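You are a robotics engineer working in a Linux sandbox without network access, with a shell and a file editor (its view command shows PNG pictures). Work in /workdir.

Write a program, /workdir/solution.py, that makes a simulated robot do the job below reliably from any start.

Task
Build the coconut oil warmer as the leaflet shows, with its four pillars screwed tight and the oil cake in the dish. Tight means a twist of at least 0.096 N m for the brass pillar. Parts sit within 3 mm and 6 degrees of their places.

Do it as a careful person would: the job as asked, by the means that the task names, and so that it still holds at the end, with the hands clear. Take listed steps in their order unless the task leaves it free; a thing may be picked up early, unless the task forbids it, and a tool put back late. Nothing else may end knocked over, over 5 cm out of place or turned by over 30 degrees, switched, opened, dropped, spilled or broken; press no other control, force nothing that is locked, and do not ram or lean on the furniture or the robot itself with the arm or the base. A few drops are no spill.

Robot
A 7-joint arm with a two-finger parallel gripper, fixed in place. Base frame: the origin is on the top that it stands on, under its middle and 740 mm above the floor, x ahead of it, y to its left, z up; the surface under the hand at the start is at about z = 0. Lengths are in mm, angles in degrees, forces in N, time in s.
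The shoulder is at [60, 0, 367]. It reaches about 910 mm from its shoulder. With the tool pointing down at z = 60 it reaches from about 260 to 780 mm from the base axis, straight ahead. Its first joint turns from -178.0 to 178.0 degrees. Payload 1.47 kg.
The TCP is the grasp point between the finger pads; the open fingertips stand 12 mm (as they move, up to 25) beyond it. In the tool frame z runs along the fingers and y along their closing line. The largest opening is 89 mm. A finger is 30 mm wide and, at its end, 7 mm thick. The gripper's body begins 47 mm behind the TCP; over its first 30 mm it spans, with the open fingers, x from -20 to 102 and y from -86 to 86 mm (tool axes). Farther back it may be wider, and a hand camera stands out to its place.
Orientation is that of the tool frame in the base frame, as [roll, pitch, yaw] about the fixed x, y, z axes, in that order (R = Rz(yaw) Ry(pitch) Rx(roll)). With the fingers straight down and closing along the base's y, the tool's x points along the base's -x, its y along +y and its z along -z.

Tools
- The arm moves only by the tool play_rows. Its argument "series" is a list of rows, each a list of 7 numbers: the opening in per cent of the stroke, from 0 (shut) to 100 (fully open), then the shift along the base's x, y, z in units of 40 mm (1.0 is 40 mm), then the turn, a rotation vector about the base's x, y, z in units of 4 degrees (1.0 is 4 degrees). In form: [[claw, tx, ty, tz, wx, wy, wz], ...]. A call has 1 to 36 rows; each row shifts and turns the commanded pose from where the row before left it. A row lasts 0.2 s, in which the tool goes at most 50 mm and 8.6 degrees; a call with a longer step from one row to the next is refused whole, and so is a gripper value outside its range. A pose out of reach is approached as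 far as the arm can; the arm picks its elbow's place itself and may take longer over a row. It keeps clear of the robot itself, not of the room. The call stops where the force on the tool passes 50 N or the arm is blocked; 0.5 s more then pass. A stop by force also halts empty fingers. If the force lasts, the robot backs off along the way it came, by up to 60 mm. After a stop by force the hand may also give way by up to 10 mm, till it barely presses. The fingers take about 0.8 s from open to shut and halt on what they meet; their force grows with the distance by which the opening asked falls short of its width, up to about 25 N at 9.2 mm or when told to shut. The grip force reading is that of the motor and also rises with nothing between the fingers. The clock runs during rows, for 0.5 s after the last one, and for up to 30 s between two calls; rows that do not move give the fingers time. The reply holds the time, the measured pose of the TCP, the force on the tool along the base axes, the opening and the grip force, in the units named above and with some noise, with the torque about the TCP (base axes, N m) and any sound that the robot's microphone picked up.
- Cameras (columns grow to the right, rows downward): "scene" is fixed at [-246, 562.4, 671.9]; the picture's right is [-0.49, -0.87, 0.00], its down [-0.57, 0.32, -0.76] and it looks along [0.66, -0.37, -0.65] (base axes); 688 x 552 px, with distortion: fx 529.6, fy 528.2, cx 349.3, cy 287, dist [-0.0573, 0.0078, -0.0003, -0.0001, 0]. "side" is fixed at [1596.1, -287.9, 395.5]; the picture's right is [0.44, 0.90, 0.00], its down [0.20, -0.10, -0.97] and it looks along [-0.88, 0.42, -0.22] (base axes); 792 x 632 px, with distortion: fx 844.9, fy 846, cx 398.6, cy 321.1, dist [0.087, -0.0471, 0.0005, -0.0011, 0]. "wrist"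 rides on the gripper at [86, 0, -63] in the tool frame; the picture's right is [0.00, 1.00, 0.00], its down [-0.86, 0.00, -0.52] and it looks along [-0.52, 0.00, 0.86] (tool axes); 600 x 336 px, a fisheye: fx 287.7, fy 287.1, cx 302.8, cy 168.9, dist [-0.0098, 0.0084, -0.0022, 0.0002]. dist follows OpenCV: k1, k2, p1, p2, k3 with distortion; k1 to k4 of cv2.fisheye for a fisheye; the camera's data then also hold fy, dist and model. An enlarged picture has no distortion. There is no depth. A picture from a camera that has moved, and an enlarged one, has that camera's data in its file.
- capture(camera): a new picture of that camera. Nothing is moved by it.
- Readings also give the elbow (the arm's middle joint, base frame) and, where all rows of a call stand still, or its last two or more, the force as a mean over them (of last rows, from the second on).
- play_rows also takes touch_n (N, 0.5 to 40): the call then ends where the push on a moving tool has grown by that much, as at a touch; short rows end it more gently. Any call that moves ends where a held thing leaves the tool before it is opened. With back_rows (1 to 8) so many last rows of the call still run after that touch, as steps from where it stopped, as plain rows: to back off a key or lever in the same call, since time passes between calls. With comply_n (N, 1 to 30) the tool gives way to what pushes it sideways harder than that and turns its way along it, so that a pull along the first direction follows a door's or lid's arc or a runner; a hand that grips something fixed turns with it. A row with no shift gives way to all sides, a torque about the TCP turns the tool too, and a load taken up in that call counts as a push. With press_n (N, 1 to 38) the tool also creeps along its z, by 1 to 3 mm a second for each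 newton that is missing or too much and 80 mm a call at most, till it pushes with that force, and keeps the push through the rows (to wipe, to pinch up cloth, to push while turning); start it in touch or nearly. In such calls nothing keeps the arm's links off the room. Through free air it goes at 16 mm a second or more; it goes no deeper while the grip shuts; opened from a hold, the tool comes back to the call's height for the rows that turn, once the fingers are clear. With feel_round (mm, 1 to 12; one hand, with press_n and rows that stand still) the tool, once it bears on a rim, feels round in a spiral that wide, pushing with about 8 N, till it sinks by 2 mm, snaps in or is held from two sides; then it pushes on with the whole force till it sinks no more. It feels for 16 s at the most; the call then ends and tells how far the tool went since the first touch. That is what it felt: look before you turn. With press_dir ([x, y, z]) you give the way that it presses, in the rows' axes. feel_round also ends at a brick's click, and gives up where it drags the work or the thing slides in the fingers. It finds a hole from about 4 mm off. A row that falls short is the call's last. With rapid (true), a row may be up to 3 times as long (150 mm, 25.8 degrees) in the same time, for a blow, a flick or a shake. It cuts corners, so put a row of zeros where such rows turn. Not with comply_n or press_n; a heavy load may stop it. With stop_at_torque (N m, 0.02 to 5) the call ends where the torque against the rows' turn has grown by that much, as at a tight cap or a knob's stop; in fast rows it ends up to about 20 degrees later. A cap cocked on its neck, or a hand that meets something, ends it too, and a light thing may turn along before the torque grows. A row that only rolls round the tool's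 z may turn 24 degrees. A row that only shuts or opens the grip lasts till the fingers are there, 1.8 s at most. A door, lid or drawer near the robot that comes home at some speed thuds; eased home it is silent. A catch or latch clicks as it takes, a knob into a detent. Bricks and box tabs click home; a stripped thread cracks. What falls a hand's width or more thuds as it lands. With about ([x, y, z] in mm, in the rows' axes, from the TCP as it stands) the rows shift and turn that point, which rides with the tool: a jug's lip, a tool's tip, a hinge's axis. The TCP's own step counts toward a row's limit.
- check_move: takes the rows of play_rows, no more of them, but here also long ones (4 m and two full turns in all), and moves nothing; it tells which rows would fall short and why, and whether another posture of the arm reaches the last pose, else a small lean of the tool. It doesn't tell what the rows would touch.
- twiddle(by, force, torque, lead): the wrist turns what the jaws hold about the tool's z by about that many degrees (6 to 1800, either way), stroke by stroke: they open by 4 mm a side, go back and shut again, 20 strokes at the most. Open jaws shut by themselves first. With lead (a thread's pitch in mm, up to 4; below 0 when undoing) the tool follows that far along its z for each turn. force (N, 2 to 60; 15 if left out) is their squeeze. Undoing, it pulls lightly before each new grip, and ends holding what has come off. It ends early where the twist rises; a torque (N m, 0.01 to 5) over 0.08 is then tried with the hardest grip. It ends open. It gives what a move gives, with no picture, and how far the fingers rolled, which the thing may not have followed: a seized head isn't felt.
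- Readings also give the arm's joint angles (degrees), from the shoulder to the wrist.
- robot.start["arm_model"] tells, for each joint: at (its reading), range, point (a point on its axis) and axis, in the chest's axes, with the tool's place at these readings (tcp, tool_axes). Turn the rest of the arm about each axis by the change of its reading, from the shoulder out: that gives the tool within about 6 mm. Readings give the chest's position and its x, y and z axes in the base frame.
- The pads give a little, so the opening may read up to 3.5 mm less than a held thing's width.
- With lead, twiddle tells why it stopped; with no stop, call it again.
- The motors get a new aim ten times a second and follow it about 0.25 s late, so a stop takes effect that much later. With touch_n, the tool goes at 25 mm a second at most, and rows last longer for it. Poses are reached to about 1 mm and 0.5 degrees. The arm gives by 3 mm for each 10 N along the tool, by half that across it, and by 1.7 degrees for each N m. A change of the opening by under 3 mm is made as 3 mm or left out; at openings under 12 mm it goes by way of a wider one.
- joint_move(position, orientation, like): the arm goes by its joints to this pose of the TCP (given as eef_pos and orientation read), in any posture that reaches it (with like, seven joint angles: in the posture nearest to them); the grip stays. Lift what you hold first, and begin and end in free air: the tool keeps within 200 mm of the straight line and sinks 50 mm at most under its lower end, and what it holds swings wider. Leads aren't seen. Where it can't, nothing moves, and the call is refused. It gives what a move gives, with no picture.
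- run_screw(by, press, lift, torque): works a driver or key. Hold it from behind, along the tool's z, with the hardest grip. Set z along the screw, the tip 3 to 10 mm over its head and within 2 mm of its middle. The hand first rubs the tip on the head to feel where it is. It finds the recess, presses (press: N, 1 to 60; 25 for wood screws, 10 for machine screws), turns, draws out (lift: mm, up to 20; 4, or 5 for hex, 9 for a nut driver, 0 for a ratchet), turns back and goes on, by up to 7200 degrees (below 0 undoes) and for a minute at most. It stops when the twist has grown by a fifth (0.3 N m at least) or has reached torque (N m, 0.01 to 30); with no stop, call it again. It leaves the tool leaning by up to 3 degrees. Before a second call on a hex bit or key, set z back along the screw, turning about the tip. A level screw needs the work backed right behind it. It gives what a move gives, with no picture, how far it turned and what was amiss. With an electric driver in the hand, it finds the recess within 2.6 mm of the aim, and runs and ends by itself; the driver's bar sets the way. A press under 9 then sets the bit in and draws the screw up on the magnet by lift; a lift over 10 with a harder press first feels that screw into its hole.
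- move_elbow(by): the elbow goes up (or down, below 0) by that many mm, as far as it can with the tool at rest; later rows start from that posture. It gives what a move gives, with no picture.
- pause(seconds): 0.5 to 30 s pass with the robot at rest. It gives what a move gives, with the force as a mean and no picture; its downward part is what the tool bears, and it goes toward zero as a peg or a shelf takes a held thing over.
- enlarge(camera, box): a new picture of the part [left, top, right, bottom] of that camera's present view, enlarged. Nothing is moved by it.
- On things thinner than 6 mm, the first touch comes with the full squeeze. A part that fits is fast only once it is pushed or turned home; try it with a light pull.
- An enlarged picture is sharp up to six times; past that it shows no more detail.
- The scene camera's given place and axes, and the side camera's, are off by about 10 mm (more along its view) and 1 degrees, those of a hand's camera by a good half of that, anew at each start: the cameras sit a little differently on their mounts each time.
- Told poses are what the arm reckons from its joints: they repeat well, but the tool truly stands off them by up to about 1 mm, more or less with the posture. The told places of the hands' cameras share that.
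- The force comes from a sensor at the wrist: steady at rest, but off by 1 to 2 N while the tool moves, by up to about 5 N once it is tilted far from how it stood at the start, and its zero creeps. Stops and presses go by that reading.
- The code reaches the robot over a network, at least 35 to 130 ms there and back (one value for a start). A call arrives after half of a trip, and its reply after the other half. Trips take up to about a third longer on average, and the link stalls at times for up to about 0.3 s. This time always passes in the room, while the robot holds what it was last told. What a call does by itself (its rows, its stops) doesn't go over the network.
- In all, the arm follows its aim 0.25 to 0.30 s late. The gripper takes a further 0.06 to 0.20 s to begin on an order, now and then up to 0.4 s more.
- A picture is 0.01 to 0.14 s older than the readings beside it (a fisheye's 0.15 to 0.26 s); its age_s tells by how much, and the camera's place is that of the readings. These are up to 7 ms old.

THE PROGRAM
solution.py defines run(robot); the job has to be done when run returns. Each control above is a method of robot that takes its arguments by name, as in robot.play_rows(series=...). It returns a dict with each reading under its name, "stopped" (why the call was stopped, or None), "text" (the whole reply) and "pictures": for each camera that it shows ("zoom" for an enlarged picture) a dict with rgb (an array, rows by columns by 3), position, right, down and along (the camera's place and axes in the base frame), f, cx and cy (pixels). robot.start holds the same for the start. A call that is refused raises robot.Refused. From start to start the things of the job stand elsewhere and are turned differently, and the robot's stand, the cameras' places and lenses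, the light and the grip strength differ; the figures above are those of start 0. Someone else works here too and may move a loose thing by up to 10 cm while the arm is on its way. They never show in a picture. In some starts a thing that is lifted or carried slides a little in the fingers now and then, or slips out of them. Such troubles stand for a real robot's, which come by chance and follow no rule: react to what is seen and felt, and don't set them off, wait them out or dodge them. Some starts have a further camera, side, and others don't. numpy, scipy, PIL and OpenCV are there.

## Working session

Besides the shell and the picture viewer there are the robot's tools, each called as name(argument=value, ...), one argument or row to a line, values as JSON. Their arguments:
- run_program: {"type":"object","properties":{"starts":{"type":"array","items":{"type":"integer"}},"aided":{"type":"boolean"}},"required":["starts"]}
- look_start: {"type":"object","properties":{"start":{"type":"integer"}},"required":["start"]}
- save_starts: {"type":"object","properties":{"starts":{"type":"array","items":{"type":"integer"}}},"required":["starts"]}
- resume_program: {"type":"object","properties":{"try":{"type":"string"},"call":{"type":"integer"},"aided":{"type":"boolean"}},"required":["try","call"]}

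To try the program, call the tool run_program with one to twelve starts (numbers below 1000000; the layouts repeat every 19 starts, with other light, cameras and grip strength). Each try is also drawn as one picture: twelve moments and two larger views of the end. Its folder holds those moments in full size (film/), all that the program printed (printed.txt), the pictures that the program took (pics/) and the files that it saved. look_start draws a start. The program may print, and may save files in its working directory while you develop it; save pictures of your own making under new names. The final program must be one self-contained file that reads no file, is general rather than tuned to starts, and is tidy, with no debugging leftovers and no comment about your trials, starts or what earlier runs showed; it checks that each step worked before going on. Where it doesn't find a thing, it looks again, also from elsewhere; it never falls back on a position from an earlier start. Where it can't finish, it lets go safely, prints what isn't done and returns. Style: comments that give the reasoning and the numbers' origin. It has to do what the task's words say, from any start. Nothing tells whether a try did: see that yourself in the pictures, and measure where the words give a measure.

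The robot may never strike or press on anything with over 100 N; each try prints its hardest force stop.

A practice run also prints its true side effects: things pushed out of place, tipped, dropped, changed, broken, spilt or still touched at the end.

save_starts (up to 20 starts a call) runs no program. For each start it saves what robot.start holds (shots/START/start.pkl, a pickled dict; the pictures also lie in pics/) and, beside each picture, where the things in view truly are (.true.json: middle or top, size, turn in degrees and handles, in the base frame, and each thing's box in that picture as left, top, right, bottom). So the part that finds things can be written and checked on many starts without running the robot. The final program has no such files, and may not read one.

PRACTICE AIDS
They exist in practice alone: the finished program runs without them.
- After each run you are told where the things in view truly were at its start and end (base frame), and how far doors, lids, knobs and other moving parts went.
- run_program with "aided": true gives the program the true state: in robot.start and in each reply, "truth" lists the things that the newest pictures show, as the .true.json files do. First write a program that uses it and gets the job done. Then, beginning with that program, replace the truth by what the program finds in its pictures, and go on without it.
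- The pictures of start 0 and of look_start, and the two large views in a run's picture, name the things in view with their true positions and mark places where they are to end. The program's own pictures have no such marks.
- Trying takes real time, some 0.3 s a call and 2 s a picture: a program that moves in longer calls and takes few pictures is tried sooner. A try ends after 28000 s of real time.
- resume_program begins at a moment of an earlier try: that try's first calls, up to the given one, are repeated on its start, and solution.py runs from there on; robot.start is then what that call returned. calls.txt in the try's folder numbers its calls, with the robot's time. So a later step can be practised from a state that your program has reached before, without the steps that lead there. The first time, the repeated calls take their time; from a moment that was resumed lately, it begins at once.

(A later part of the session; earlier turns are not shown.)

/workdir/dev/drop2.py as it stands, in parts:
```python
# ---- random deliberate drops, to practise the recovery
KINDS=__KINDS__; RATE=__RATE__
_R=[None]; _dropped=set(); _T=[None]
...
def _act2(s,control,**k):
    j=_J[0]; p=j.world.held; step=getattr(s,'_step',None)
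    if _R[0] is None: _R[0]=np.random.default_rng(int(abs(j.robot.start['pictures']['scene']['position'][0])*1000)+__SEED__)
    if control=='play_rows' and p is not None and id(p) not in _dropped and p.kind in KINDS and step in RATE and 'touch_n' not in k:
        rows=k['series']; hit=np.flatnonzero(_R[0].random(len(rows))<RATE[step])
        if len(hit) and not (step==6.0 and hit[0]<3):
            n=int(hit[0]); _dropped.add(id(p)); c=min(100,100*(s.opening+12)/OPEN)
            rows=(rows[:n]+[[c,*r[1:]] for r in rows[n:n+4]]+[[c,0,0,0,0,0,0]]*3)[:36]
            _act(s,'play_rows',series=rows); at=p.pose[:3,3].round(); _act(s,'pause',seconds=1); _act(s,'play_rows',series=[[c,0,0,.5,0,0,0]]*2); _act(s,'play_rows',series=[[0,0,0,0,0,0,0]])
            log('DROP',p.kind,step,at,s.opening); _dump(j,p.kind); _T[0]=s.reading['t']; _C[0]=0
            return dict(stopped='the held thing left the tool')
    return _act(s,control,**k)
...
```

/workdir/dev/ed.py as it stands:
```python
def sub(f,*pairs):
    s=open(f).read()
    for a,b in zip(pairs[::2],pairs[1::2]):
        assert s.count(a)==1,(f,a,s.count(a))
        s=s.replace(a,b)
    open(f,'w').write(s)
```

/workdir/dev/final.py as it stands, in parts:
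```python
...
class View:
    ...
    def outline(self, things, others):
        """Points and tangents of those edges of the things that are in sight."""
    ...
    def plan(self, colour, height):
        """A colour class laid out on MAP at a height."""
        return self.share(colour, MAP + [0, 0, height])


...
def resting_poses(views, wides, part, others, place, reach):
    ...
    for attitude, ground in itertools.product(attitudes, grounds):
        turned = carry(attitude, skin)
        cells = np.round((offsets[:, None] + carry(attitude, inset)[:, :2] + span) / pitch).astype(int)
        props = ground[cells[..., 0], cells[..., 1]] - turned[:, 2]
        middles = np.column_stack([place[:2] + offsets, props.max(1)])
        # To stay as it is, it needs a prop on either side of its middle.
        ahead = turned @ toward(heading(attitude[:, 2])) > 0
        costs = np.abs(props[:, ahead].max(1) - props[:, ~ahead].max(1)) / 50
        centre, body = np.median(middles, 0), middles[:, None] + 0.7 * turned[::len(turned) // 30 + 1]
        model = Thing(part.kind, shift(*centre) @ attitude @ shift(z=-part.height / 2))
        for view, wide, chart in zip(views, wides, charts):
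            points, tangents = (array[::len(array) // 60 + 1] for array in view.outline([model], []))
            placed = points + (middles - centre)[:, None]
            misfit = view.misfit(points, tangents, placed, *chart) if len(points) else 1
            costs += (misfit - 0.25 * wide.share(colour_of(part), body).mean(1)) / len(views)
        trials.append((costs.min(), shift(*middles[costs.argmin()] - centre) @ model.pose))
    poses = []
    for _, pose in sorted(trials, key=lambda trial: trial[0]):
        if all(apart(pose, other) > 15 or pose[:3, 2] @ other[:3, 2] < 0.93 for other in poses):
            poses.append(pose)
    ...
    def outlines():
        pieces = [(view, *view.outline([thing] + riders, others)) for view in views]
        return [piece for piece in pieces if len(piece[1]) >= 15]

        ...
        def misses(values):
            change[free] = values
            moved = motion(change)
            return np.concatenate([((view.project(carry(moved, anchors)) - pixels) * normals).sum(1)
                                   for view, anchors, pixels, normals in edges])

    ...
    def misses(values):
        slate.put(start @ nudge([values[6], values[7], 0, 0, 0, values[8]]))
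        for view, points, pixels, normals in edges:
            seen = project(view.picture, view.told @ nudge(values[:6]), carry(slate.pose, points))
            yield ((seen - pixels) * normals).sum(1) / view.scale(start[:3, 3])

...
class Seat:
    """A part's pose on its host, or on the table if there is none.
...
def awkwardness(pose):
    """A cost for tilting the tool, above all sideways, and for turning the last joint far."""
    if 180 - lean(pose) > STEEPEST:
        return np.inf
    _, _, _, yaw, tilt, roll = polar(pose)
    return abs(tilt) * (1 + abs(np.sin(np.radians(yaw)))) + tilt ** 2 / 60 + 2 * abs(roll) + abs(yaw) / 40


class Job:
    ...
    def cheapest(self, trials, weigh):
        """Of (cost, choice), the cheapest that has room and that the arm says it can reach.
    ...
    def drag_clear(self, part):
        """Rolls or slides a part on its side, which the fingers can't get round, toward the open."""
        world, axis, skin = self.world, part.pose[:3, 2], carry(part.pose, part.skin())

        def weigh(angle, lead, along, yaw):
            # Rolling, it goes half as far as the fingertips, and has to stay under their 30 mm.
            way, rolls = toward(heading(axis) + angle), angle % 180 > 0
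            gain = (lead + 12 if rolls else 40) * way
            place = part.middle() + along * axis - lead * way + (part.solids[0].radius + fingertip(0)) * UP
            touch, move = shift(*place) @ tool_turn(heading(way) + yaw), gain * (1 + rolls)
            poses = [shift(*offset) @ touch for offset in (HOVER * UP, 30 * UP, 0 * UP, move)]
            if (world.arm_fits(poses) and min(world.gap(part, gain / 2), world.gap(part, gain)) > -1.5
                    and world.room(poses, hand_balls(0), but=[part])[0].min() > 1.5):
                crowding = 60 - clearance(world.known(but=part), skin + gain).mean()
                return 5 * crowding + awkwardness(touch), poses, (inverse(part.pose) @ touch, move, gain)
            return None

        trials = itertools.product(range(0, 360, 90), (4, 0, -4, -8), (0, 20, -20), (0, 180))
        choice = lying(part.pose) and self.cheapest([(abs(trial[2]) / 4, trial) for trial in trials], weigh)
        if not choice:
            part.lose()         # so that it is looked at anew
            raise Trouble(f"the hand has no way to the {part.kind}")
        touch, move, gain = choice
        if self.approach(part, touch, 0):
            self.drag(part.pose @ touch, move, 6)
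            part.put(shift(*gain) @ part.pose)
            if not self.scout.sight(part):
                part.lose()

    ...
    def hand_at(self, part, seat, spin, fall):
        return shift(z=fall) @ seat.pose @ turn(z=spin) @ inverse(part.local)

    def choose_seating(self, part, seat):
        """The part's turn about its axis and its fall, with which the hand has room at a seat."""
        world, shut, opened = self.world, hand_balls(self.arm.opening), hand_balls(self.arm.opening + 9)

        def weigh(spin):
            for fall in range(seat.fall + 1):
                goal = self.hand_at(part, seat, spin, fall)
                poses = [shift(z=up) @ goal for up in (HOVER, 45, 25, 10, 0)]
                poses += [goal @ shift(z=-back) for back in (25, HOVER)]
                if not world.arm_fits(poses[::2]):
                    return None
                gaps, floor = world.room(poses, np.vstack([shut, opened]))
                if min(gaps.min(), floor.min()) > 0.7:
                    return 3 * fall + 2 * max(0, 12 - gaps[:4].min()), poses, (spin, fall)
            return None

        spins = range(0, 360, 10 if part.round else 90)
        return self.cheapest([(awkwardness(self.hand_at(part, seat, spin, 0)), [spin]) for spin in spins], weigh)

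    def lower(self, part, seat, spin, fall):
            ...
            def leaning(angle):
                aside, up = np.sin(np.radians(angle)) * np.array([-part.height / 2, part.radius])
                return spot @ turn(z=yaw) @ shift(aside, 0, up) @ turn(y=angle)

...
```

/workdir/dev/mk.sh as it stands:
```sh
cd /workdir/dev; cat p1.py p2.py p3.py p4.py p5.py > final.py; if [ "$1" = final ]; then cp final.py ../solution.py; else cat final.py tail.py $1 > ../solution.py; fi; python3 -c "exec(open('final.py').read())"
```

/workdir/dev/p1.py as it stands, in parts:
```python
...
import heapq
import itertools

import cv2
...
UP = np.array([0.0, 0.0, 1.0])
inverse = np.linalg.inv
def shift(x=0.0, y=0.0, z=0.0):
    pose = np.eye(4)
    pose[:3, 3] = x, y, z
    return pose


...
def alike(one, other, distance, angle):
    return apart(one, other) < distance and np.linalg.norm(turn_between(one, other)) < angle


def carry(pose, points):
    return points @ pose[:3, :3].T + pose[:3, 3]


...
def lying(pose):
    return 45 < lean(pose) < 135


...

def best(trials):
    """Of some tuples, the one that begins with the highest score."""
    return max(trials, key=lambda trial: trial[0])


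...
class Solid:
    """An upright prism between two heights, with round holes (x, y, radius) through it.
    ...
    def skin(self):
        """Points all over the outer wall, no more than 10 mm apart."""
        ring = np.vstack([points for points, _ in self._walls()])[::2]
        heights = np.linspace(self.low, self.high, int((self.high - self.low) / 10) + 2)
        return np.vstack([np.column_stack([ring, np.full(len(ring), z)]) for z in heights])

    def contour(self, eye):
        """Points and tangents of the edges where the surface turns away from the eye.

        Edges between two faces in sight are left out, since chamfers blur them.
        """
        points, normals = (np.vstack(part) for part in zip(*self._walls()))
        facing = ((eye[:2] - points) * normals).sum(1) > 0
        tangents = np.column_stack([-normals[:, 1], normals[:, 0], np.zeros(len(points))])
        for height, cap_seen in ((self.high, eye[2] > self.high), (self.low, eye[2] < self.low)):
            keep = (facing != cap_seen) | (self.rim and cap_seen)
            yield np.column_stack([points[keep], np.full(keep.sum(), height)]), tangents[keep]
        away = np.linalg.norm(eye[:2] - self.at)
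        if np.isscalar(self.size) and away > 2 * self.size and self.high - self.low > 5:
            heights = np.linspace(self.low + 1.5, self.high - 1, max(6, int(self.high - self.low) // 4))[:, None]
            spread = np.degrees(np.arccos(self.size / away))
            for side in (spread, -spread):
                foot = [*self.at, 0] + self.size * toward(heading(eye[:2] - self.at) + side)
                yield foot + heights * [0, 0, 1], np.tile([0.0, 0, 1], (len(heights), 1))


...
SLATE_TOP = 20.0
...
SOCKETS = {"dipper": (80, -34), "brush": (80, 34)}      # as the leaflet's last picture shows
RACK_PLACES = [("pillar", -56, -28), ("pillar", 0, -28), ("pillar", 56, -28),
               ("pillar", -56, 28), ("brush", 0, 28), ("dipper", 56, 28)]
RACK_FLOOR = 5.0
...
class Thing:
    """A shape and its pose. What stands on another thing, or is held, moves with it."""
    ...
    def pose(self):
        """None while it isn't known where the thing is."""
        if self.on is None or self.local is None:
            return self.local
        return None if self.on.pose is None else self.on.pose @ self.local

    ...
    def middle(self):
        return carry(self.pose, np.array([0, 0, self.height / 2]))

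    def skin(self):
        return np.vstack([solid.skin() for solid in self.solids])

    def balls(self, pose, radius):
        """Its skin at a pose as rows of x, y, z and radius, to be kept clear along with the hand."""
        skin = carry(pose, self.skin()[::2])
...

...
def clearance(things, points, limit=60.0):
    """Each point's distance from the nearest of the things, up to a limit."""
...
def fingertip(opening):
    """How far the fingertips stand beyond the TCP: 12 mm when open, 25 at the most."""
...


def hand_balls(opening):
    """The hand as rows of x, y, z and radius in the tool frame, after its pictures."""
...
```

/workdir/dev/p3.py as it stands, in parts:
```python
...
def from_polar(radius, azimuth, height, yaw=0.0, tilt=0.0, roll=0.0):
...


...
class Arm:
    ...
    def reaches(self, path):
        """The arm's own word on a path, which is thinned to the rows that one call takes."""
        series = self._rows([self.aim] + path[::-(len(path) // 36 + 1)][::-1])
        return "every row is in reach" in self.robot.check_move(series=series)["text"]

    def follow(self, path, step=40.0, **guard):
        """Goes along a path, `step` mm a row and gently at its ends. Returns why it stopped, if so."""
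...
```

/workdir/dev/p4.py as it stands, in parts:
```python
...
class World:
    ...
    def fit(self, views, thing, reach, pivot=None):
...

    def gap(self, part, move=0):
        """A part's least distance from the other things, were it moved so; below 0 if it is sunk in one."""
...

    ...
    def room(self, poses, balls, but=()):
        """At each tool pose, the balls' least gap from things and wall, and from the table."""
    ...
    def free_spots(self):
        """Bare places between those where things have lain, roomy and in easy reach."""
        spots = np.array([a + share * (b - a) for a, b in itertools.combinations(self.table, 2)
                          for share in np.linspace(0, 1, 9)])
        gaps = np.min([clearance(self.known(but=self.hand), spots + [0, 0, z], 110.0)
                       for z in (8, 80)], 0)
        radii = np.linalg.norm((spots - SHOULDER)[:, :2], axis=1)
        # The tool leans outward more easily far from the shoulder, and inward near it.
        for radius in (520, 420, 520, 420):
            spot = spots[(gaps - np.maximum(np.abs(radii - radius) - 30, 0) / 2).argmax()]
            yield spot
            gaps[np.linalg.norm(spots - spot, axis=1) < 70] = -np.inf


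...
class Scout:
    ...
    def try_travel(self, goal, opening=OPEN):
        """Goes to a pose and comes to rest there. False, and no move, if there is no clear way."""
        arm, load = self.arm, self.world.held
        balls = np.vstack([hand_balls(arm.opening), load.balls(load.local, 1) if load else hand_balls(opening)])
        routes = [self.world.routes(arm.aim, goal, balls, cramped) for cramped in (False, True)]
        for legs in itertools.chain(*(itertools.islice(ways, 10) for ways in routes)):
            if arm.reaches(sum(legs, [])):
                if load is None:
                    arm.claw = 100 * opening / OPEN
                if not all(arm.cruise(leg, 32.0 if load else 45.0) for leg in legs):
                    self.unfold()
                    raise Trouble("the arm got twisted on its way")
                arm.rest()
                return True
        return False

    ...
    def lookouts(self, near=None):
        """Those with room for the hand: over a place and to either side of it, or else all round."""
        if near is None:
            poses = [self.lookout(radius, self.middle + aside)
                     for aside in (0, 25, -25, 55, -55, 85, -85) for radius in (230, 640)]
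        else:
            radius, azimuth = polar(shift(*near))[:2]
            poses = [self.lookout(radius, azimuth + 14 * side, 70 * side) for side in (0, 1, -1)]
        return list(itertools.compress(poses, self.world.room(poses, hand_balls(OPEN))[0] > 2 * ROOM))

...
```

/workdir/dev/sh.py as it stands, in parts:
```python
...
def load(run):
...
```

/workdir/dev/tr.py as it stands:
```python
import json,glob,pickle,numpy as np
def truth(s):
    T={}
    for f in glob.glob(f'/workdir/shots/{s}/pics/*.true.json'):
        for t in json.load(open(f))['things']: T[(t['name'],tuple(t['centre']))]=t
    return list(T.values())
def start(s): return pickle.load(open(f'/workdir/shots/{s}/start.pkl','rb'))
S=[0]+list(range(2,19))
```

```bash
cd /workdir/dev; awk 'length>104{print FILENAME":"FNR":"length": "$0}' p1.py p2.py p3.py p4.py p5.py; python3 -m pyflakes final.py 2>&1 | head
```

```text
p1.py:167:113:             heights = np.linspace(self.low + 1.5, self.high - 1, max(6, int(self.high - self.low) // 4))[:, None]
p1.py:199:105:     "dish": [Solid(28.9, 11.7, 41.7, bore=24.9), Solid(21.5, 1.2, 10), Solid(28, 10.5, 14, sharp=False)],
p2.py:339:108:     pieces = [(view, *(array[::len(array) // 120 + 1] for array in arrays)) for view, *arrays in outlines()]
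p2.py:375:110:         result = least_squares(lambda values: np.r_[misses(values), 0.3 * values / reach[free]], change[free],
p2.py:376:109:                                bounds=(-2 * reach[free], 2 * reach[free]), loss="cauchy", f_scale=window / 4)
p3.py:56:109:         if abs(roll) > (70 if bend > 0 and np.hypot(bend, side) > 18 else 33) or abs(yaw + 1.3 * roll) > 163:
p3.py:171:108:         """Goes to a pose nearby till these points of the tool frame are within 0.35 mm, seen from above."""
p4.py:17:105:         self.things += [Thing(kind, shift(x, y, RACK_FLOOR), self["rack"]) for kind, x, y in RACK_PLACES]
p4.py:36:108:         """A part's least distance from the other things, were it moved so; below 0 if it is sunk in one."""
p4.py:44:105:         rests = abs(min(self.gap(part), skin[:, 2].min())) < 4 and np.median(clearance(others, body)) > 0
p4.py:47:109:         seen, whole = ([len(view.outline([part], screens)[0]) for view in views] for screens in (others, []))
p4.py:65:106:         self.fit(views, part, [5, 5, 5, 9, 9, 3 * (not part.round)], part.pose @ shift(z=part.height / 2))
p4.py:97:106:         for share, radius, height in itertools.product((0, 0.5, 1), (330, 440, 560), range(150, 420, 50)):
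p4.py:101:108:         for end, rise, kept in itertools.product((a, b), (48, 120, 192), ((1, 0, 0), (0, 1, 0), (0, 0, 0))):
p4.py:103:107:                 nodes += [np.r_[radius, end[1], end[2] + rise, end[3:] * kept] for radius in (end[0], 480)]
p4.py:105:114:             scatter = np.random.default_rng(0).uniform([-50, -16, 0, 0, -12, 0], [90, 16, 140, 0, 12, 0], (70, 6))
p4.py:179:112:         balls = np.vstack([hand_balls(arm.opening), load.balls(load.local, 1) if load else hand_balls(opening)])
p4.py:354:107:         arm.follow([from_polar(*step) for step in np.linspace(high, [400, self.middle, 400, 0, 0, 0], 20)])
p5.py:58:106:     return abs(tilt) * (1 + abs(np.sin(np.radians(yaw)))) + tilt ** 2 / 60 + 2 * abs(roll) + abs(yaw) / 40
p5.py:75:107:         queue = sorted((cost, n, choice, None) for n, (cost, choice) in enumerate(trials) if cost < np.inf)
p5.py:82:112:                     further += 60 * sum(any(alike(pose, balk, 10, 25) for pose in poses) for balk in self.balks)
p5.py:127:108:                 gaps, floor = (np.min(room) for room in world.room(poses, balls, but=[part, world["rest"]]))
p5.py:134:108:                         cost = 2 * max(0, 12 - gaps) + 300 * (gaps < 2.5) + 8 - gap + 20 * bites.index(bite)
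p5.py:135:110:                         return cost, poses + [out @ grasp], (inverse(part.pose) @ grasp, width + 2 * gap, out)
p5.py:145:109:             cost += 40 * (left > 0) + 200 * (left > part.safe_lean)     # for each further grip that it takes
p5.py:177:105:         """Sets the shut fingertips on a part's top, which they meet at `touch`, and moves them along."""
p5.py:199:107:             place = part.middle() + along * axis - lead * way + (part.solids[0].radius + fingertip(0)) * UP
p5.py:205:105:                 return 5 * crowding + awkwardness(touch), poses, (inverse(part.pose) @ touch, move, gain)
p5.py:209:108:         choice = lying(part.pose) and self.cheapest([(abs(trial[2]) / 4, trial) for trial in trials], weigh)
p5.py:243:106:         part.on, part.local = arm.hand, shift(y=-centre - carry(local, np.array([0, 0, tips]))[1]) @ local
p5.py:290:113:         return self.cheapest([(awkwardness(self.hand_at(part, seat, spin, 0)), [spin]) for spin in spins], weigh)
p5.py:355:105:             seat, rest = Seat(None, leaning(angle), fall=int(5 + angle / 6)), leaning(90 * (angle == 90))
p5.py:503:110:         return steps + [(world[kind], Seat(slate, shift(*at, SLATE_TOP), 26)) for kind, at in SOCKETS.items()]
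python3.13: No module named pyflakes
```

```bash
cd /workdir/dev; cat > e13.py <<'EOF'
from ed import sub
sub('p1.py',
'''            heights = np.linspace(self.low + 1.5, self.high - 1, max(6, int(self.high - self.low) // 4))[:, None]
''','''            count = max(6, int(self.high - self.low) // 4)
            heights = np.linspace(self.low + 1.5, self.high - 1, count)[:, None]
''','''np.tile([0.0, 0, 1], (len(heights), 1))''','''np.tile(UP, (count, 1))''',
'''foot + heights * [0, 0, 1]''','''foot + heights * UP''',
'''    "dish": [Solid(28.9, 11.7, 41.7, bore=24.9), Solid(21.5, 1.2, 10), Solid(28, 10.5, 14, sharp=False)],''',
'''    "dish": [Solid(28.9, 11.7, 41.7, bore=24.9), Solid(21.5, 1.2, 10),
             Solid(28, 10.5, 14, sharp=False)],''')
sub('p2.py',
'''    pieces = [(view, *(array[::len(array) // 120 + 1] for array in arrays)) for view, *arrays in outlines()]
''','''    pieces = [(view, thin(points, 120), thin(tangents, 120)) for view, points, tangents in outlines()]
''',
'''        result = least_squares(lambda values: np.r_[misses(values), 0.3 * values / reach[free]], change[free],
                               bounds=(-2 * reach[free], 2 * reach[free]), loss="cauchy", f_scale=window / 4)
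''','''        limits = reach[free]
        result = least_squares(lambda values: np.r_[misses(values), 0.3 * values / limits], change[free],
                               bounds=(-2 * limits, 2 * limits), loss="cauchy", f_scale=window / 4)
''','''0.7 * turned[::len(turned) // 30 + 1]''','''0.7 * thin(turned, 30)''',
'''(array[::len(array) // 60 + 1] for array in view.outline([model], []))''','''(thin(array, 60) for array in view.outline([model], []))''')
sub('p1.py','''def best(trials):''','''def thin(items, most):
    return items[::len(items) // most + 1]


def best(trials):''')
sub('p3.py',
'''        if abs(roll) > (70 if bend > 0 and np.hypot(bend, side) > 18 else 33) or abs(yaw + 1.3 * roll) > 163:
''','''        limit = 70 if bend > 0 and np.hypot(bend, side) > 18 else 33
        if abs(roll) > limit or abs(yaw + 1.3 * roll) > 163:
''',
'''        """Goes to a pose nearby till these points of the tool frame are within 0.35 mm, seen from above."""''',
'''        """Goes to a pose nearby till these points of the tool frame are within 0.35 mm in plan."""''',
'''path[::-(len(path) // 36 + 1)][::-1]''','''thin(path[::-1], 36)[::-1]''')
sub('p4.py',
'''        self.things += [Thing(kind, shift(x, y, RACK_FLOOR), self["rack"]) for kind, x, y in RACK_PLACES]
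''','''        for kind, x, y in RACK_PLACES:
            self.things.append(Thing(kind, shift(x, y, RACK_FLOOR), self["rack"]))
''',
'''        """A part's least distance from the other things, were it moved so; below 0 if it is sunk in one."""''',
'''        """A part's least distance from the other things, were it moved so; below 0 if sunk in one."""''',
'''        rests = abs(min(self.gap(part), skin[:, 2].min())) < 4 and np.median(clearance(others, body)) > 0
''','''        touches = abs(min(self.gap(part), skin[:, 2].min())) < 4
        rests = touches and np.median(clearance(others, body)) > 0
''',
'''        seen, whole = ([len(view.outline([part], screens)[0]) for view in views] for screens in (others, []))
''','''        seen = [len(view.outline([part], others)[0]) for view in views]
        whole = [len(view.outline([part], [])[0]) for view in views]
''',
'''        self.fit(views, part, [5, 5, 5, 9, 9, 3 * (not part.round)], part.pose @ shift(z=part.height / 2))
''','''        pivot = part.pose @ shift(z=part.height / 2)
        self.fit(views, part, [5, 5, 5, 9, 9, 3 * (not part.round)], pivot)
''',
'''        for share, radius, height in itertools.product((0, 0.5, 1), (330, 440, 560), range(150, 420, 50)):
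''','''        for share, radius, height in product((0, 0.5, 1), (330, 440, 560), range(150, 420, 50)):
''',
'''                nodes += [np.r_[radius, end[1], end[2] + rise, end[3:] * kept] for radius in (end[0], 480)]
''','''                nodes += [np.r_[out, end[1], end[2] + rise, end[3:] * kept] for out in (end[0], 480)]
''',
'''            scatter = np.random.default_rng(0).uniform([-50, -16, 0, 0, -12, 0], [90, 16, 140, 0, 12, 0], (70, 6))
''','''            spread = [-50, -16, 0, 0, -12, 0], [90, 16, 140, 0, 12, 0]
            scatter = np.random.default_rng(0).uniform(*spread, (70, 6))
''',
'''        balls = np.vstack([hand_balls(arm.opening), load.balls(load.local, 1) if load else hand_balls(opening)])
''','''        balls = np.vstack([hand_balls(arm.opening),
                           load.balls(load.local, 1) if load else hand_balls(opening)])
''',
'''        arm.follow([from_polar(*step) for step in np.linspace(high, [400, self.middle, 400, 0, 0, 0], 20)])
        goal = from_polar(400, self.middle, 400)
''','''        middle = [400, self.middle, 400, 0, 0, 0]
        arm.follow([from_polar(*step) for step in np.linspace(high, middle, 20)])
        goal = from_polar(*middle)
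''')
sub('p5.py',
'''    return abs(tilt) * (1 + abs(np.sin(np.radians(yaw)))) + tilt ** 2 / 60 + 2 * abs(roll) + abs(yaw) / 40
''','''    sideways = abs(tilt * np.sin(np.radians(yaw)))
    return abs(tilt) + sideways + tilt ** 2 / 60 + 2 * abs(roll) + abs(yaw) / 40
''',
'''        queue = sorted((cost, n, choice, None) for n, (cost, choice) in enumerate(trials) if cost < np.inf)
''','''        queue = sorted((cost, n, choice, None)
                       for n, (cost, choice) in enumerate(trials) if cost < np.inf)
''',
'''                    further += 60 * sum(any(alike(pose, balk, 10, 25) for pose in poses) for balk in self.balks)
''','''                    for balk in self.balks:
                        further += 60 * any(alike(pose, balk, 10, 25) for pose in poses)
''',
'''                gaps, floor = (np.min(room) for room in world.room(poses, balls, but=[part, world["rest"]]))
''','''                gaps, floor = np.min(world.room(poses, balls, but=[part, world["rest"]]), 1)
''',
'''                        cost = 2 * max(0, 12 - gaps) + 300 * (gaps < 2.5) + 8 - gap + 20 * bites.index(bite)
                        return cost, poses + [out @ grasp], (inverse(part.pose) @ grasp, width + 2 * gap, out)
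''','''                        cost = 2 * max(0, 12 - gaps) + 300 * (gaps < 2.5)
                        cost += 8 - gap + 20 * bites.index(bite)
                        outcome = inverse(part.pose) @ grasp, width + 2 * gap, out
                        return cost, poses + [out @ grasp], outcome
''',
'''            cost += 40 * (left > 0) + 200 * (left > part.safe_lean)     # for each further grip that it takes
''','''            cost += 40 * (left > 0) + 200 * (left > part.safe_lean)     # each means a further grip
''',
'''        """Sets the shut fingertips on a part's top, which they meet at `touch`, and moves them along."""''',
'''        """Sets the shut fingertips on a part's top, which they meet at `touch`, and moves them."""''',
'''            place = part.middle() + along * axis - lead * way + (part.solids[0].radius + fingertip(0)) * UP
''','''            place = top + along * axis - lead * way
''',
'''        world, axis, skin = self.world, part.pose[:3, 2], carry(part.pose, part.skin())
''','''        world, axis, skin = self.world, part.pose[:3, 2], carry(part.pose, part.skin())
        top = part.middle() + (part.solids[0].radius + fingertip(0)) * UP
''',
'''                return 5 * crowding + awkwardness(touch), poses, (inverse(part.pose) @ touch, move, gain)
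''','''                outcome = inverse(part.pose) @ touch, move, gain
                return 5 * crowding + awkwardness(touch), poses, outcome
''',
'''        trials = itertools.product(range(0, 360, 90), (4, 0, -4, -8), (0, 20, -20), (0, 180))
        choice = lying(part.pose) and self.cheapest([(abs(trial[2]) / 4, trial) for trial in trials], weigh)
''','''        trials = [(abs(trial[2]) / 4, trial)
                  for trial in product(range(0, 360, 90), (4, 0, -4, -8), (0, 20, -20), (0, 180))]
        choice = lying(part.pose) and self.cheapest(trials, weigh)
''',
'''        part.on, part.local = arm.hand, shift(y=-centre - carry(local, np.array([0, 0, tips]))[1]) @ local
''','''        part.on, part.local = arm.hand, shift(y=-centre - carry(local, tips * UP)[1]) @ local
''',
'''        spins = range(0, 360, 10 if part.round else 90)
        return self.cheapest([(awkwardness(self.hand_at(part, seat, spin, 0)), [spin]) for spin in spins], weigh)
''','''        return self.cheapest([(awkwardness(self.hand_at(part, seat, spin, 0)), [spin])
                              for spin in range(0, 360, 10 if part.round else 90)], weigh)
''',
'''            seat, rest = Seat(None, leaning(angle), fall=int(5 + angle / 6)), leaning(90 * (angle == 90))
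''','''            seat = Seat(None, leaning(angle), fall=int(5 + angle / 6))
            rest = leaning(90 * (angle == 90))
''',
'''        return steps + [(world[kind], Seat(slate, shift(*at, SLATE_TOP), 26)) for kind, at in SOCKETS.items()]
''','''        return steps + [(world[kind], Seat(slate, shift(*at, SLATE_TOP), 26))
                        for kind, at in SOCKETS.items()]
''')
import re
for f in ('p1.py','p2.py','p3.py','p4.py','p5.py'):
    s=open(f).read()
    s=s.replace('itertools.product','product').replace('itertools.chain','chain').replace('itertools.islice','islice').replace('itertools.combinations','combinations').replace('itertools.compress','compress')
    s=s.replace('import itertools\n','from itertools import chain, combinations, compress, islice, product\n')
    open(f,'w').write(s)
EOF
python3 e13.py; sh mk.sh; grep -n itertools final.py tail.py sh.py t5.py | head; awk 'length>104{print FILENAME":"FNR":"length": "$0}' p1.py p2.py p3.py p4.py p5.py; python3 t34.py; time python3 t5.py | tail -25
```

```text
final.py:12:from itertools import chain, combinations, compress, islice, product
p2.py:376:105:         result = least_squares(lambda values: np.r_[misses(values), 0.3 * values / limits], change[free],
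033_start44 19 dish [ 469.73 -107.2     0.  ] 0.89:[ 484 -125 40]L0 0.51:[ 483 -125 46]L172 0.37:[ 486 -121 48]L30 0.33:[ 482 -125 50]L72 12
033_start44 22 dish [ 532.13 -120.59    0.  ] 0.93:[ 484 -125 40]L0 0.46:[ 483 -125 46]L173 0.30:[ 484 -124 49]L50 0.29:[ 487 -121 49]L90 12
033_start49 7 pillar [468.44 281.79   0.  ] 0.15:[431 282 133]L12 0.00:[522 283 68]L0 0.00:[428 277 64]L180 0.00:[426 278 64]L0 5
033_start46 6 pillar [ 493.56 -287.27    0.  ] 0.65:[ 496 -288 9]L90 0.58:[ 496 -288 10]L91 0.53:[ 485 -285 9]L90 0.51:[ 495 -290 13]L96 4Traceback (most recent call last):
  File "/workdir/dev/t5.py", line 41, in <module>
    try: o+=take(J,part)
            ~~~~^^^^^^^^
  File "/workdir/dev/t5.py", line 27, in take
    if not J.scout.try_travel(g@shift(z=-HOVER),op): o+='NOWAY1'
           ~~~~~~~~~~~~~~~~~~^^^^^^^^^^^^^^^^^^^^^^
  File "<string>", line 1143, in try_travel
  File "<string>", line 1143, in <genexpr>
  File "<string>", line 907, in cruise
  File "<string>", line 844, in act
AttributeError: 'R' object has no attribute 'move_elbow'

real	0m0.730s
user	0m0.880s
sys	0m0.016s
```

```bash
cd /workdir/dev; sed -n 1,24p t5.py | cut -c1-200
```

```text
exec(open('final.py').read())
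from tr import *
import time,sys
np.set_printoptions(precision=0,suppress=True,linewidth=170)
NM={'slate':'slate base','plate':'top plate','cup':'candle cup','chimney':'glass chimney','dish':'teal dish','lid':'teal lid','tealight':'tealight','cake':'coconut oil cake'}
class R:
    def __init__(s,d): s.start=d
    def check_move(s,series): assert len(series)<=36; return {'text':'every row is in reach'}
def setup(s):
    T={t['name']:t for t in truth(s)}; J=Job(R(start(s))); P=lambda t:shift(*t['centre'][:2])@turn(z=t['yaw']); W=J.world; A=J.arm
    for k,n in NM.items():
        if n in T: W[k].put(shift(z=12*(k=='plate'))@P(T[n])); W.table.append(P(T[n])[:3,3])
    W['rack'].put(P(T['round brush'])@shift(y=-28))
    if W['plate'].pose is not None: W['rest'].put(shift(z=-12)@W['plate'].pose)
    if 'leaflet' in T: W['leaflet'].put(P(T['leaflet'])@shift(y=-96.5)@turn(x=60))
    J.legs=0
    def go(path,*a,**k): A.hand.put(path[-1]); A.aim=path[-1]; J.legs+=1
    A.go=go; A.rest=A.raise_elbow=lambda:0; go([J.scout.lookout(640,J.scout.middle)]); return J
def wid(J,w): J.arm.reading={**J.arm.reading,'width':w}
def take(J,part):
    A=J.arm; c=J.choose_grasp(part)
    for _ in range(4):
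        if c: break
        J.approach=lambda *a:True; J.drag=lambda t,m,f:print(f'roll{np.linalg.norm(m):.0f}',end=' '); J.scout.sight=lambda p:1; J.drag_clear(part); c=J.choose_grasp(part)
```

```bash
cd /workdir/dev; sed -i 's/A.rest=A.raise_elbow=lambda:0/A.rest=A.elbow_aside=lambda:0/' t5.py; python3 - <<'EOF'
from ed import sub
sub('p2.py','''        result = least_squares(lambda values: np.r_[misses(values), 0.3 * values / limits], change[free],
                               bounds=(-2 * limits, 2 * limits), loss="cauchy", f_scale=window / 4)
        borne_out = (np.abs(misses(result.x)) < tolerance).sum()''','''        fit = least_squares(lambda values: np.r_[misses(values), 0.3 * values / limits], change[free],
                            bounds=(-2 * limits, 2 * limits), loss="cauchy", f_scale=window / 4)
        borne_out = (np.abs(misses(fit.x)) < tolerance).sum()''')
EOF
sh mk.sh; time python3 t5.py | tail -25 | cut -c1-170; sed 's/__KINDS__/list(GRIPS)/; s/__RATE__/{6.0:1\/40,32.0:1\/14,15.0:1\/15}/; s/__SEED__/4/' drop2.py > x.py; sed -i 's/_C\[0\]>8/_C[0]>14/' x.py; sh mk.sh x.py; df -h /workdir | tail -1
```

```text
0: pil pil pil pil cup teaf2 chi(t40,y-0) pla dis(t10,y-0) cakf19 lid(t20,y0) dip bru 98 11s
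2: pil(t5,y0) pil pil pil cup teaf2 chi pla(t20,y-6) dis(t30,y0) cakf19 lid dip bru 91 10s
3: pil pil pil pil cup teaf2 chi pla(t15,y-24) dis cak(t25,y0)f20 lid(t25,y-0) dip bru 96 11s
4: pil(t15,y0)g3n pil(t10,y-160) pil pil(t5,y-30) cup teaf2 chi(t10,y0) pla dis cakf19 lid dip bru 105 11s
5: pil(t5,y20) pil pil pil cup tea(t30,y0)f4 chi pla(t25,y5) dis(t25,y0) cakf19 lid dip bru 98 11s
6: pil(t5,y20) pil pil pil cup tea(t15,y0)f4 chi(t35,y0) pla dis(t25,y0) cak(t15,y-0)f20 lid(t20,y0) dip bru 105 10s
7: pil(t15,y-10) pil pil pil(t15,y10)g4 cup teaf2 chi(t10,y0) pla dis(t25,y0) cak(t5,y0)f20 lid dip bru 92 11s
8: pil(t10,y20) pil pil pil(t10,y-0) cup tea(t15,y0)f4 chi pla(t10,y29) dis cakf19 lid dip bru 92 11s
9: pil pil pil pil cup teaf2 chi pla(t10,y22) dis cakf19 lid dip bru 90 11s
10: pil(t15,y-20) pil pil pil(t10,y0) cup teaf2 chi(t5,y0) pla dis cakf19 lid dip bru 100 11s
11: pil(t15,y-20) pil pil pil(t10,y0) cup teaf2 chi pla(t5,y151) dis cakf19 lid dip bru 98 12s
12: pil(t20,y-20) pil(t5,y40) pil pil(t20,y0) cup teaf2 chi pla dis(t30,y-0) cakf19 lid dip bru(t5,y0) 97 12s
13: pil(t5,y-0) pil pil pil cup teaf2 chi pla dis cak(t15,y0)f20 lid dip bru 95 12s
14: pil(t5,y0) pil pil pil cup teaf2 chi pla dis cakf19 lid dip bru 90 11s
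15: pil(t15,y10) pil(t5,y40) pil pil(t15,y0) cup teaf2 chi pla dis(t10,y0) cakf19 lid dip bru 93 11s
16: pil(t5,y10) pil pil pil(t5,y0) cup teaf2 chi pla dis(t5,y0) cakf19 lid(t25,y0) dip bru 92 12s
17: pil pil pil pil cup teaf2 chi pla(t25,y-33) dis cak(t20,y0)f20 lid dip bru 87 9s
18: pil(t10,y20) pil pil pil(t10,y0) cup teaf2 chi pla dis(t40,y-0) cakf19 lid dip bru 96 12s
/dev/vda        252G   12G   70G  14% /
real	3m19.776s
user	3m19.372s
sys	0m0.076s
```

run_program(
  starts=[52,53,54,56,57,58,60],
  aided=true,
)

```text
start 52: the program ran to its end; ended at 2881 s after 1595 calls; force stops 0; side effects: none; picture: runs/034_start52/film.png
truly, at the start (base frame, mm): slate base middle [429.0, 196.0, 23.0], turned -45.0 degrees; candle cup middle [355.0, 407.0, 7.0], turned -32.0 degrees; tealight middle [280.0, 459.0, 9.0], turned -124.0 degrees; glass chimney middle [115.0, 425.0, 28.0], turned 47.0 degrees; top plate middle [219.0, 187.0, 16.0], turned 178.0 degrees; teal dish middle [654.0, 78.0, 21.0], turned -126.0 degrees; coconut oil cake middle [590.0, 426.0, 9.0], turned -1.0 degrees; teal lid middle [49.0, 289.0, 15.0], turned 150.0 degrees; round brush middle [676.0, 206.0, 69.0], turned -180.0 degrees; oil dipper middle [620.0, 206.0, 63.0], turned -180.0 degrees; brass pillar middle [732.0, 262.0, 50.0], turned -180.0 degrees; brass pillar middle [676.0, 262.0, 50.0], turned -180.0 degrees; brass pillar middle [620.0, 262.0, 50.0], turned -180.0 degrees; brass pillar middle [732.0, 206.0, 50.0], turned -180.0 degrees; plate rest middle [219.0, 187.0, 6.0], turned 178.0 degrees
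truly, at the end (base frame, mm): slate base middle [429.0, 195.0, 23.0], turned -45.0 degrees; candle cup middle [409.0, 214.0, 27.0], turned -66.0 degrees; tealight middle [410.0, 214.0, 35.0], turned 179.0 degrees; glass chimney middle [409.0, 214.0, 48.0], turned 87.0 degrees; top plate middle [409.0, 215.0, 102.0], turned 135.0 degrees; teal dish middle [409.0, 215.0, 117.0], turned -122.0 degrees; coconut oil cake middle [410.0, 214.0, 119.0], turned -10.0 degrees; teal lid middle [410.0, 215.0, 147.0], turned 43.0 degrees; round brush middle [509.0, 162.0, 84.0], turned 144.0 degrees; oil dipper middle [462.0, 114.0, 78.0], turned 177.0 degrees; brass pillar middle [692.0, 208.0, 31.0], turned -166.0 degrees; brass pillar middle [474.0, 215.0, 65.0], turned -97.0 degrees; brass pillar middle [409.0, 150.0, 65.0], turned 79.0 degrees; brass pillar middle [344.0, 215.0, 65.0], turned -127.0 degrees; parts block middle [676.0, 234.0, 11.0], turned -180.0 degrees; leaflet middle [446.0, -111.0, 133.0], turned -169.0 degrees
pillar:285 pillar:198 pillar:191 FAIL pillar the hand has no way to the pillar cup:300 tealight:82 chimney:275 plate:104 cake:76 lid:130 dipper:398
sim 2879.3 real 4299 elbow [232. 289.  21.  71.] MB 368

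start 53: the program ran to its end; ended at 2967 s after 1569 calls; force stops 0; side effects: warmer dish broken; picture: runs/034_start53/film.png
truly, at the start (base frame, mm): slate base middle [488.0, 249.0, 23.0], turned -90.0 degrees; candle cup middle [405.0, 446.0, 7.0], turned 168.0 degrees; tealight middle [340.0, 127.0, 9.0], turned -142.0 degrees; glass chimney middle [288.0, 416.0, 28.0], turned 71.0 degrees; top plate middle [264.0, 251.0, 16.0], turned 169.0 degrees; teal dish middle [599.0, 512.0, 21.0], turned 85.0 degrees; coconut oil cake middle [634.0, 190.0, 9.0], turned -109.0 degrees; teal lid middle [115.0, 302.0, 15.0], turned -146.0 degrees; round brush middle [712.0, 275.0, 69.0], turned -166.0 degrees; oil dipper middle [658.0, 262.0, 63.0], turned -166.0 degrees; brass pillar middle [753.0, 343.0, 50.0], turned -166.0 degrees; brass pillar middle [699.0, 330.0, 50.0], turned -166.0 degrees; brass pillar middle [644.0, 316.0, 50.0], turned -166.0 degrees; brass pillar middle [767.0, 289.0, 50.0], turned -166.0 degrees; plate rest middle [264.0, 251.0, 6.0], turned 169.0 degrees
truly, at the end (base frame, mm): slate base middle [488.0, 249.0, 23.0], turned -90.0 degrees; candle cup middle [488.0, 277.0, 27.0], turned -177.0 degrees; tealight middle [488.0, 278.0, 35.0], turned -59.0 degrees; glass chimney middle [488.0, 277.0, 48.0], turned -178.0 degrees; top plate middle [488.0, 278.0, 102.0], turned 90.0 degrees; teal dish middle [-407.0, 13970.0, -60740.0], turned 20.0 degrees; coconut oil cake middle [634.0, 190.0, 9.0], turned -109.0 degrees; teal lid middle [115.0, 302.0, 15.0], turned -146.0 degrees; round brush middle [712.0, 275.0, 69.0], turned -166.0 degrees; oil dipper middle [658.0, 261.0, 63.0], turned -166.0 degrees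; brass pillar middle [534.0, 322.0, 65.0], turned 97.0 degrees; brass pillar middle [534.0, 230.0, 65.0], turned 156.0 degrees; brass pillar middle [442.0, 231.0, 65.0], turned -81.0 degrees; brass pillar middle [442.0, 323.0, 65.0], turned -178.0 degrees; parts block middle [705.0, 302.0, 11.0], turned -166.0 degrees
pillar:201 pillar:236 pillar:190 pillar:462 cup:84 tealight:88 chimney:276 plate:99 FAIL dish too many looks
sim 2966.7 real 4276 elbow [118. 170.  33.  66.] MB 374

start 54: the program ran to its end; ended at 3006 s after 1624 calls; force stops 0; side effects: none; picture: runs/034_start54/film.png
truly, at the start (base frame, mm): slate base middle [511.0, 126.0, 23.0], turned 95.0 degrees; candle cup middle [337.0, 188.0, 7.0], turned 116.0 degrees; tealight middle [528.0, -45.0, 9.0], turned -83.0 degrees; glass chimney middle [204.0, 271.0, 28.0], turned -70.0 degrees; top plate middle [326.0, -23.0, 16.0], turned 158.0 degrees; teal dish middle [775.0, -108.0, 21.0], turned -15.0 degrees; coconut oil cake middle [629.0, 334.0, 9.0], turned 159.0 degrees; teal lid middle [173.0, -66.0, 15.0], turned 170.0 degrees; round brush middle [714.0, 103.0, 69.0], turned 180.0 degrees; oil dipper middle [658.0, 103.0, 63.0], turned 180.0 degrees; brass pillar middle [770.0, 158.0, 50.0], turned 180.0 degrees; brass pillar middle [714.0, 159.0, 50.0], turned 180.0 degrees; brass pillar middle [658.0, 159.0, 50.0], turned 180.0 degrees; brass pillar middle [770.0, 102.0, 50.0], turned 180.0 degrees; parts block middle [714.0, 131.0, 11.0], turned 180.0 degrees; plate rest middle [326.0, -23.0, 6.0], turned 158.0 degrees
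truly, at the end (base frame, mm): slate base middle [510.0, 126.0, 23.0], turned 95.0 degrees; candle cup middle [512.0, 98.0, 27.0], turned 132.0 degrees; tealight middle [513.0, 98.0, 35.0], turned -95.0 degrees; glass chimney middle [513.0, 98.0, 48.0], turned -142.0 degrees; top plate middle [512.0, 97.0, 102.0], turned 95.0 degrees; teal dish middle [512.0, 97.0, 117.0], turned 16.0 degrees; coconut oil cake middle [512.0, 97.0, 119.0], turned 120.0 degrees; teal lid middle [279.0, -23.0, 24.0], turned -77.0 degrees; round brush middle [469.0, 203.0, 84.0], turned 155.0 degrees; oil dipper middle [538.0, 208.0, 78.0], turned -166.0 degrees; brass pillar middle [463.0, 140.0, 65.0], turned 178.0 degrees; brass pillar middle [554.0, 148.0, 65.0], turned 81.0 degrees; brass pillar middle [562.0, 56.0, 65.0], turned 125.0 degrees; brass pillar middle [470.0, 48.0, 65.0], turned -107.0 degrees; parts block middle [714.0, 131.0, 11.0], turned 180.0 degrees; plate rest middle [311.0, -18.0, 6.0], turned 158.0 degrees
pillar:401 pillar:198 pillar:526 cup:181 tealight:87 chimney:102 plate:111 dish:68 FAIL lid too many looks brush:97
sim 3004.6 real 4328 elbow [ 96. 283.  27.  48.] MB 400

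start 56: the program ran to its end; ended at 1892 s after 983 calls; force stops 1, the hardest at 50 N; side effects: none; picture: runs/034_start56/film.png
truly, at the start (base frame, mm): slate base middle [465.0, 282.0, 23.0], turned 179.0 degrees; candle cup middle [457.0, 151.0, 7.0], turned 157.0 degrees; tealight middle [276.0, 372.0, 9.0], turned 139.0 degrees; glass chimney middle [442.0, 486.0, 28.0], turned -155.0 degrees; top plate middle [215.0, 239.0, 16.0], turned 179.0 degrees; teal dish middle [722.0, 501.0, 21.0], turned -78.0 degrees; coconut oil cake middle [679.0, 5.0, 9.0], turned -31.0 degrees; teal lid middle [330.0, 478.0, 15.0], turned 140.0 degrees; round brush middle [699.0, 258.0, 69.0], turned -163.0 degrees; oil dipper middle [646.0, 241.0, 63.0], turned -163.0 degrees; brass pillar middle [736.0, 327.0, 50.0], turned -163.0 degrees; brass pillar middle [683.0, 311.0, 50.0], turned -163.0 degrees; brass pillar middle [629.0, 295.0, 50.0], turned -163.0 degrees; brass pillar middle [753.0, 274.0, 50.0], turned -163.0 degrees; leaflet middle [405.0, -25.0, 133.0], turned 178.0 degrees; plate rest middle [215.0, 239.0, 6.0], turned 179.0 degrees
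truly, at the end (base frame, mm): slate base middle [464.0, 282.0, 23.0], turned 179.0 degrees; candle cup middle [493.0, 280.0, 27.0], turned -177.0 degrees; tealight middle [492.0, 280.0, 35.0], turned 88.0 degrees; glass chimney middle [492.0, 281.0, 48.0], turned -126.0 degrees; top plate middle [492.0, 281.0, 102.0], turned 89.0 degrees; teal dish middle [791.0, 378.0, 21.0], turned 148.0 degrees; coconut oil cake middle [679.0, 5.0, 9.0], turned -31.0 degrees; teal lid middle [330.0, 478.0, 15.0], turned 140.0 degrees; round brush middle [699.0, 257.0, 69.0], turned -163.0 degrees; oil dipper middle [646.0, 241.0, 63.0], turned -163.0 degrees; brass pillar middle [445.0, 236.0, 65.0], turned -145.0 degrees; brass pillar middle [447.0, 328.0, 65.0], turned 118.0 degrees; brass pillar middle [539.0, 326.0, 65.0], turned 156.0 degrees; brass pillar middle [537.0, 234.0, 65.0], turned -124.0 degrees; leaflet middle [405.0, -25.0, 133.0], turned 178.0 degrees; parts block middle [691.0, 284.0, 11.0], turned -163.0 degrees
pillar:198 pillar:236 pillar:191 pillar:186 cup:55 tealight:123 plate:133 FAIL dish the hand has no way to the dish
sim 1891.5 real 2647 elbow [115. 111.  11.  38.] MB 335

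start 57: the program ran to its end; ended at 2628 s after 1386 calls; force stops 0; side effects: none; picture: runs/034_start57/film.png
truly, at the start (base frame, mm): slate base middle [425.0, 219.0, 23.0], turned -92.0 degrees; candle cup middle [275.0, 182.0, 7.0], turned 93.0 degrees; tealight middle [553.0, 68.0, 9.0], turned 138.0 degrees; glass chimney middle [842.0, 289.0, 28.0], turned 140.0 degrees; top plate middle [632.0, 302.0, 16.0], turned 3.0 degrees; teal dish middle [268.0, -6.0, 21.0], turned 129.0 degrees; coconut oil cake middle [43.0, 372.0, 9.0], turned -141.0 degrees; teal lid middle [707.0, 434.0, 15.0], turned -36.0 degrees; round brush middle [180.0, 341.0, 69.0], turned 19.0 degrees; oil dipper middle [233.0, 359.0, 63.0], turned 19.0 degrees; brass pillar middle [144.0, 270.0, 50.0], turned 19.0 degrees; brass pillar middle [197.0, 288.0, 50.0], turned 19.0 degrees; brass pillar middle [251.0, 306.0, 50.0], turned 19.0 degrees; brass pillar middle [127.0, 323.0, 50.0], turned 19.0 degrees; plate rest middle [632.0, 302.0, 6.0], turned 3.0 degrees; leaflet middle [336.0, 528.0, 133.0], turned 2.0 degrees
truly, at the end (base frame, mm): slate base middle [424.0, 216.0, 23.0], turned -91.0 degrees; candle cup middle [424.0, 245.0, 27.0], turned 79.0 degrees; tealight middle [425.0, 245.0, 35.0], turned 136.0 degrees; glass chimney middle [424.0, 244.0, 48.0], turned 172.0 degrees; top plate middle [425.0, 244.0, 102.0], turned -91.0 degrees; teal dish middle [425.0, 243.0, 117.0], turned 166.0 degrees; coconut oil cake middle [424.0, 243.0, 119.0], turned 143.0 degrees; teal lid middle [424.0, 243.0, 147.0], turned -35.0 degrees; round brush middle [456.0, 135.0, 84.0], turned 4.0 degrees; oil dipper middle [129.0, 213.0, 9.0], turned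 -52.0 degrees; brass pillar middle [469.0, 197.0, 65.0], turned -66.0 degrees; brass pillar middle [378.0, 199.0, 65.0], turned 61.0 degrees; brass pillar middle [379.0, 291.0, 65.0], turned -27.0 degrees; brass pillar middle [471.0, 289.0, 65.0], turned 15.0 degrees; parts block middle [189.0, 314.0, 11.0], turned 19.0 degrees; leaflet middle [336.0, 528.0, 133.0], turned 2.0 degrees
pillar:185 pillar:205 pillar:162 pillar:189 cup:75 tealight:74 chimney:142 plate:106 dish:67 cake:184 lid:58 FAIL dipper too many looks brush:91
sim 2626.4 real 3805 elbow [100. 531.  19.  38.] MB 345

start 58: the program ran to its end; ended at 2005 s after 1042 calls; force stops 0; side effects: none; picture: runs/034_start58/film.png
truly, at the start (base frame, mm): slate base middle [356.0, 236.0, 23.0], turned 178.0 degrees; candle cup middle [224.0, 366.0, 7.0], turned 15.0 degrees; tealight middle [394.0, 407.0, 9.0], turned 130.0 degrees; glass chimney middle [413.0, 48.0, 28.0], turned -33.0 degrees; top plate middle [205.0, 65.0, 16.0], turned 177.0 degrees; teal dish middle [829.0, 229.0, 21.0], turned 90.0 degrees; coconut oil cake middle [527.0, 436.0, 9.0], turned -22.0 degrees; teal lid middle [148.0, 296.0, 15.0], turned 172.0 degrees; round brush middle [586.0, 89.0, 69.0], turned -176.0 degrees; oil dipper middle [530.0, 85.0, 63.0], turned -176.0 degrees; brass pillar middle [638.0, 149.0, 50.0], turned -176.0 degrees; brass pillar middle [582.0, 145.0, 50.0], turned -176.0 degrees; brass pillar middle [526.0, 141.0, 50.0], turned -176.0 degrees; brass pillar middle [642.0, 93.0, 50.0], turned -176.0 degrees; parts block middle [584.0, 117.0, 11.0], turned -176.0 degrees; plate rest middle [205.0, 65.0, 6.0], turned 177.0 degrees
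truly, at the end (base frame, mm): slate base middle [356.0, 235.0, 23.0], turned 178.0 degrees; candle cup middle [459.0, 360.0, 22.0], turned -138.0 degrees; tealight middle [394.0, 407.0, 9.0], turned 130.0 degrees; glass chimney middle [413.0, 48.0, 28.0], turned -33.0 degrees; top plate middle [205.0, 65.0, 16.0], turned 177.0 degrees; teal dish middle [829.0, 229.0, 21.0], turned 90.0 degrees; coconut oil cake middle [527.0, 436.0, 9.0], turned -22.0 degrees; teal lid middle [148.0, 296.0, 15.0], turned 172.0 degrees; round brush middle [586.0, 89.0, 69.0], turned -176.0 degrees; oil dipper middle [530.0, 85.0, 63.0], turned -176.0 degrees; brass pillar middle [337.0, 190.0, 65.0], turned -160.0 degrees; brass pillar middle [339.0, 282.0, 65.0], turned -176.0 degrees; brass pillar middle [431.0, 279.0, 65.0], turned 148.0 degrees; brass pillar middle [429.0, 187.0, 65.0], turned -167.0 degrees
pillar:224 FAIL cup too many looks
sim 2004.7 real 2823 elbow [131. 247.  24.  62.] MB 353

start 60: the program ran to its end; ended at 1742 s after 863 calls; force stops 0; side effects: none; picture: runs/034_start60/film.png
truly, at the start (base frame, mm): slate base middle [422.0, 105.0, 23.0], turned -173.0 degrees; candle cup middle [443.0, 367.0, 7.0], turned 109.0 degrees; tealight middle [221.0, 248.0, 9.0], turned -178.0 degrees; glass chimney middle [296.0, 322.0, 28.0], turned 160.0 degrees; top plate middle [210.0, 136.0, 16.0], turned -172.0 degrees; teal dish middle [688.0, 119.0, 21.0], turned 81.0 degrees; coconut oil cake middle [831.0, 177.0, 9.0], turned -130.0 degrees; teal lid middle [192.0, -4.0, 15.0], turned -151.0 degrees; round brush middle [595.0, 265.0, 69.0], turned -161.0 degrees; oil dipper middle [542.0, 247.0, 63.0], turned -161.0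 degrees; brass pillar middle [630.0, 337.0, 50.0], turned -161.0 degrees; brass pillar middle [577.0, 318.0, 50.0], turned -161.0 degrees; brass pillar middle [524.0, 300.0, 50.0], turned -161.0 degrees; brass pillar middle [648.0, 284.0, 50.0], turned -161.0 degrees; leaflet middle [492.0, -167.0, 133.0], turned 168.0 degrees; parts block middle [586.0, 292.0, 11.0], turned -161.0 degrees
truly, at the end (base frame, mm): slate base middle [421.0, 105.0, 23.0], turned -173.0 degrees; candle cup middle [448.0, 108.0, 27.0], turned 68.0 degrees; tealight middle [448.0, 107.0, 35.0], turned 139.0 degrees; glass chimney middle [449.0, 108.0, 48.0], turned 118.0 degrees; top plate middle [249.0, 137.0, 4.0], turned -178.0 degrees; teal dish middle [688.0, 119.0, 21.0], turned 81.0 degrees; coconut oil cake middle [831.0, 177.0, 9.0], turned -130.0 degrees; teal lid middle [192.0, -4.0, 15.0], turned -151.0 degrees; round brush middle [594.0, 265.0, 69.0], turned -161.0 degrees; oil dipper middle [542.0, 247.0, 63.0], turned -161.0 degrees; brass pillar middle [409.0, 57.0, 65.0], turned -104.0 degrees; brass pillar middle [398.0, 148.0, 65.0], turned 159.0 degrees; brass pillar middle [489.0, 159.0, 65.0], turned -180.0 degrees; brass pillar middle [500.0, 68.0, 65.0], turned 178.0 degrees; parts block middle [585.0, 292.0, 11.0], turned -161.0 degrees; leaflet middle [492.0, -167.0, 133.0], turned 168.0 degrees
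pillar:198 pillar:194 pillar:231 cup:92 tealight:83 chimney:145 FAIL plate the hand has no way to the plate
sim 1741.6 real 2808 elbow [ 96. 182.   5.  52.] MB 327
```

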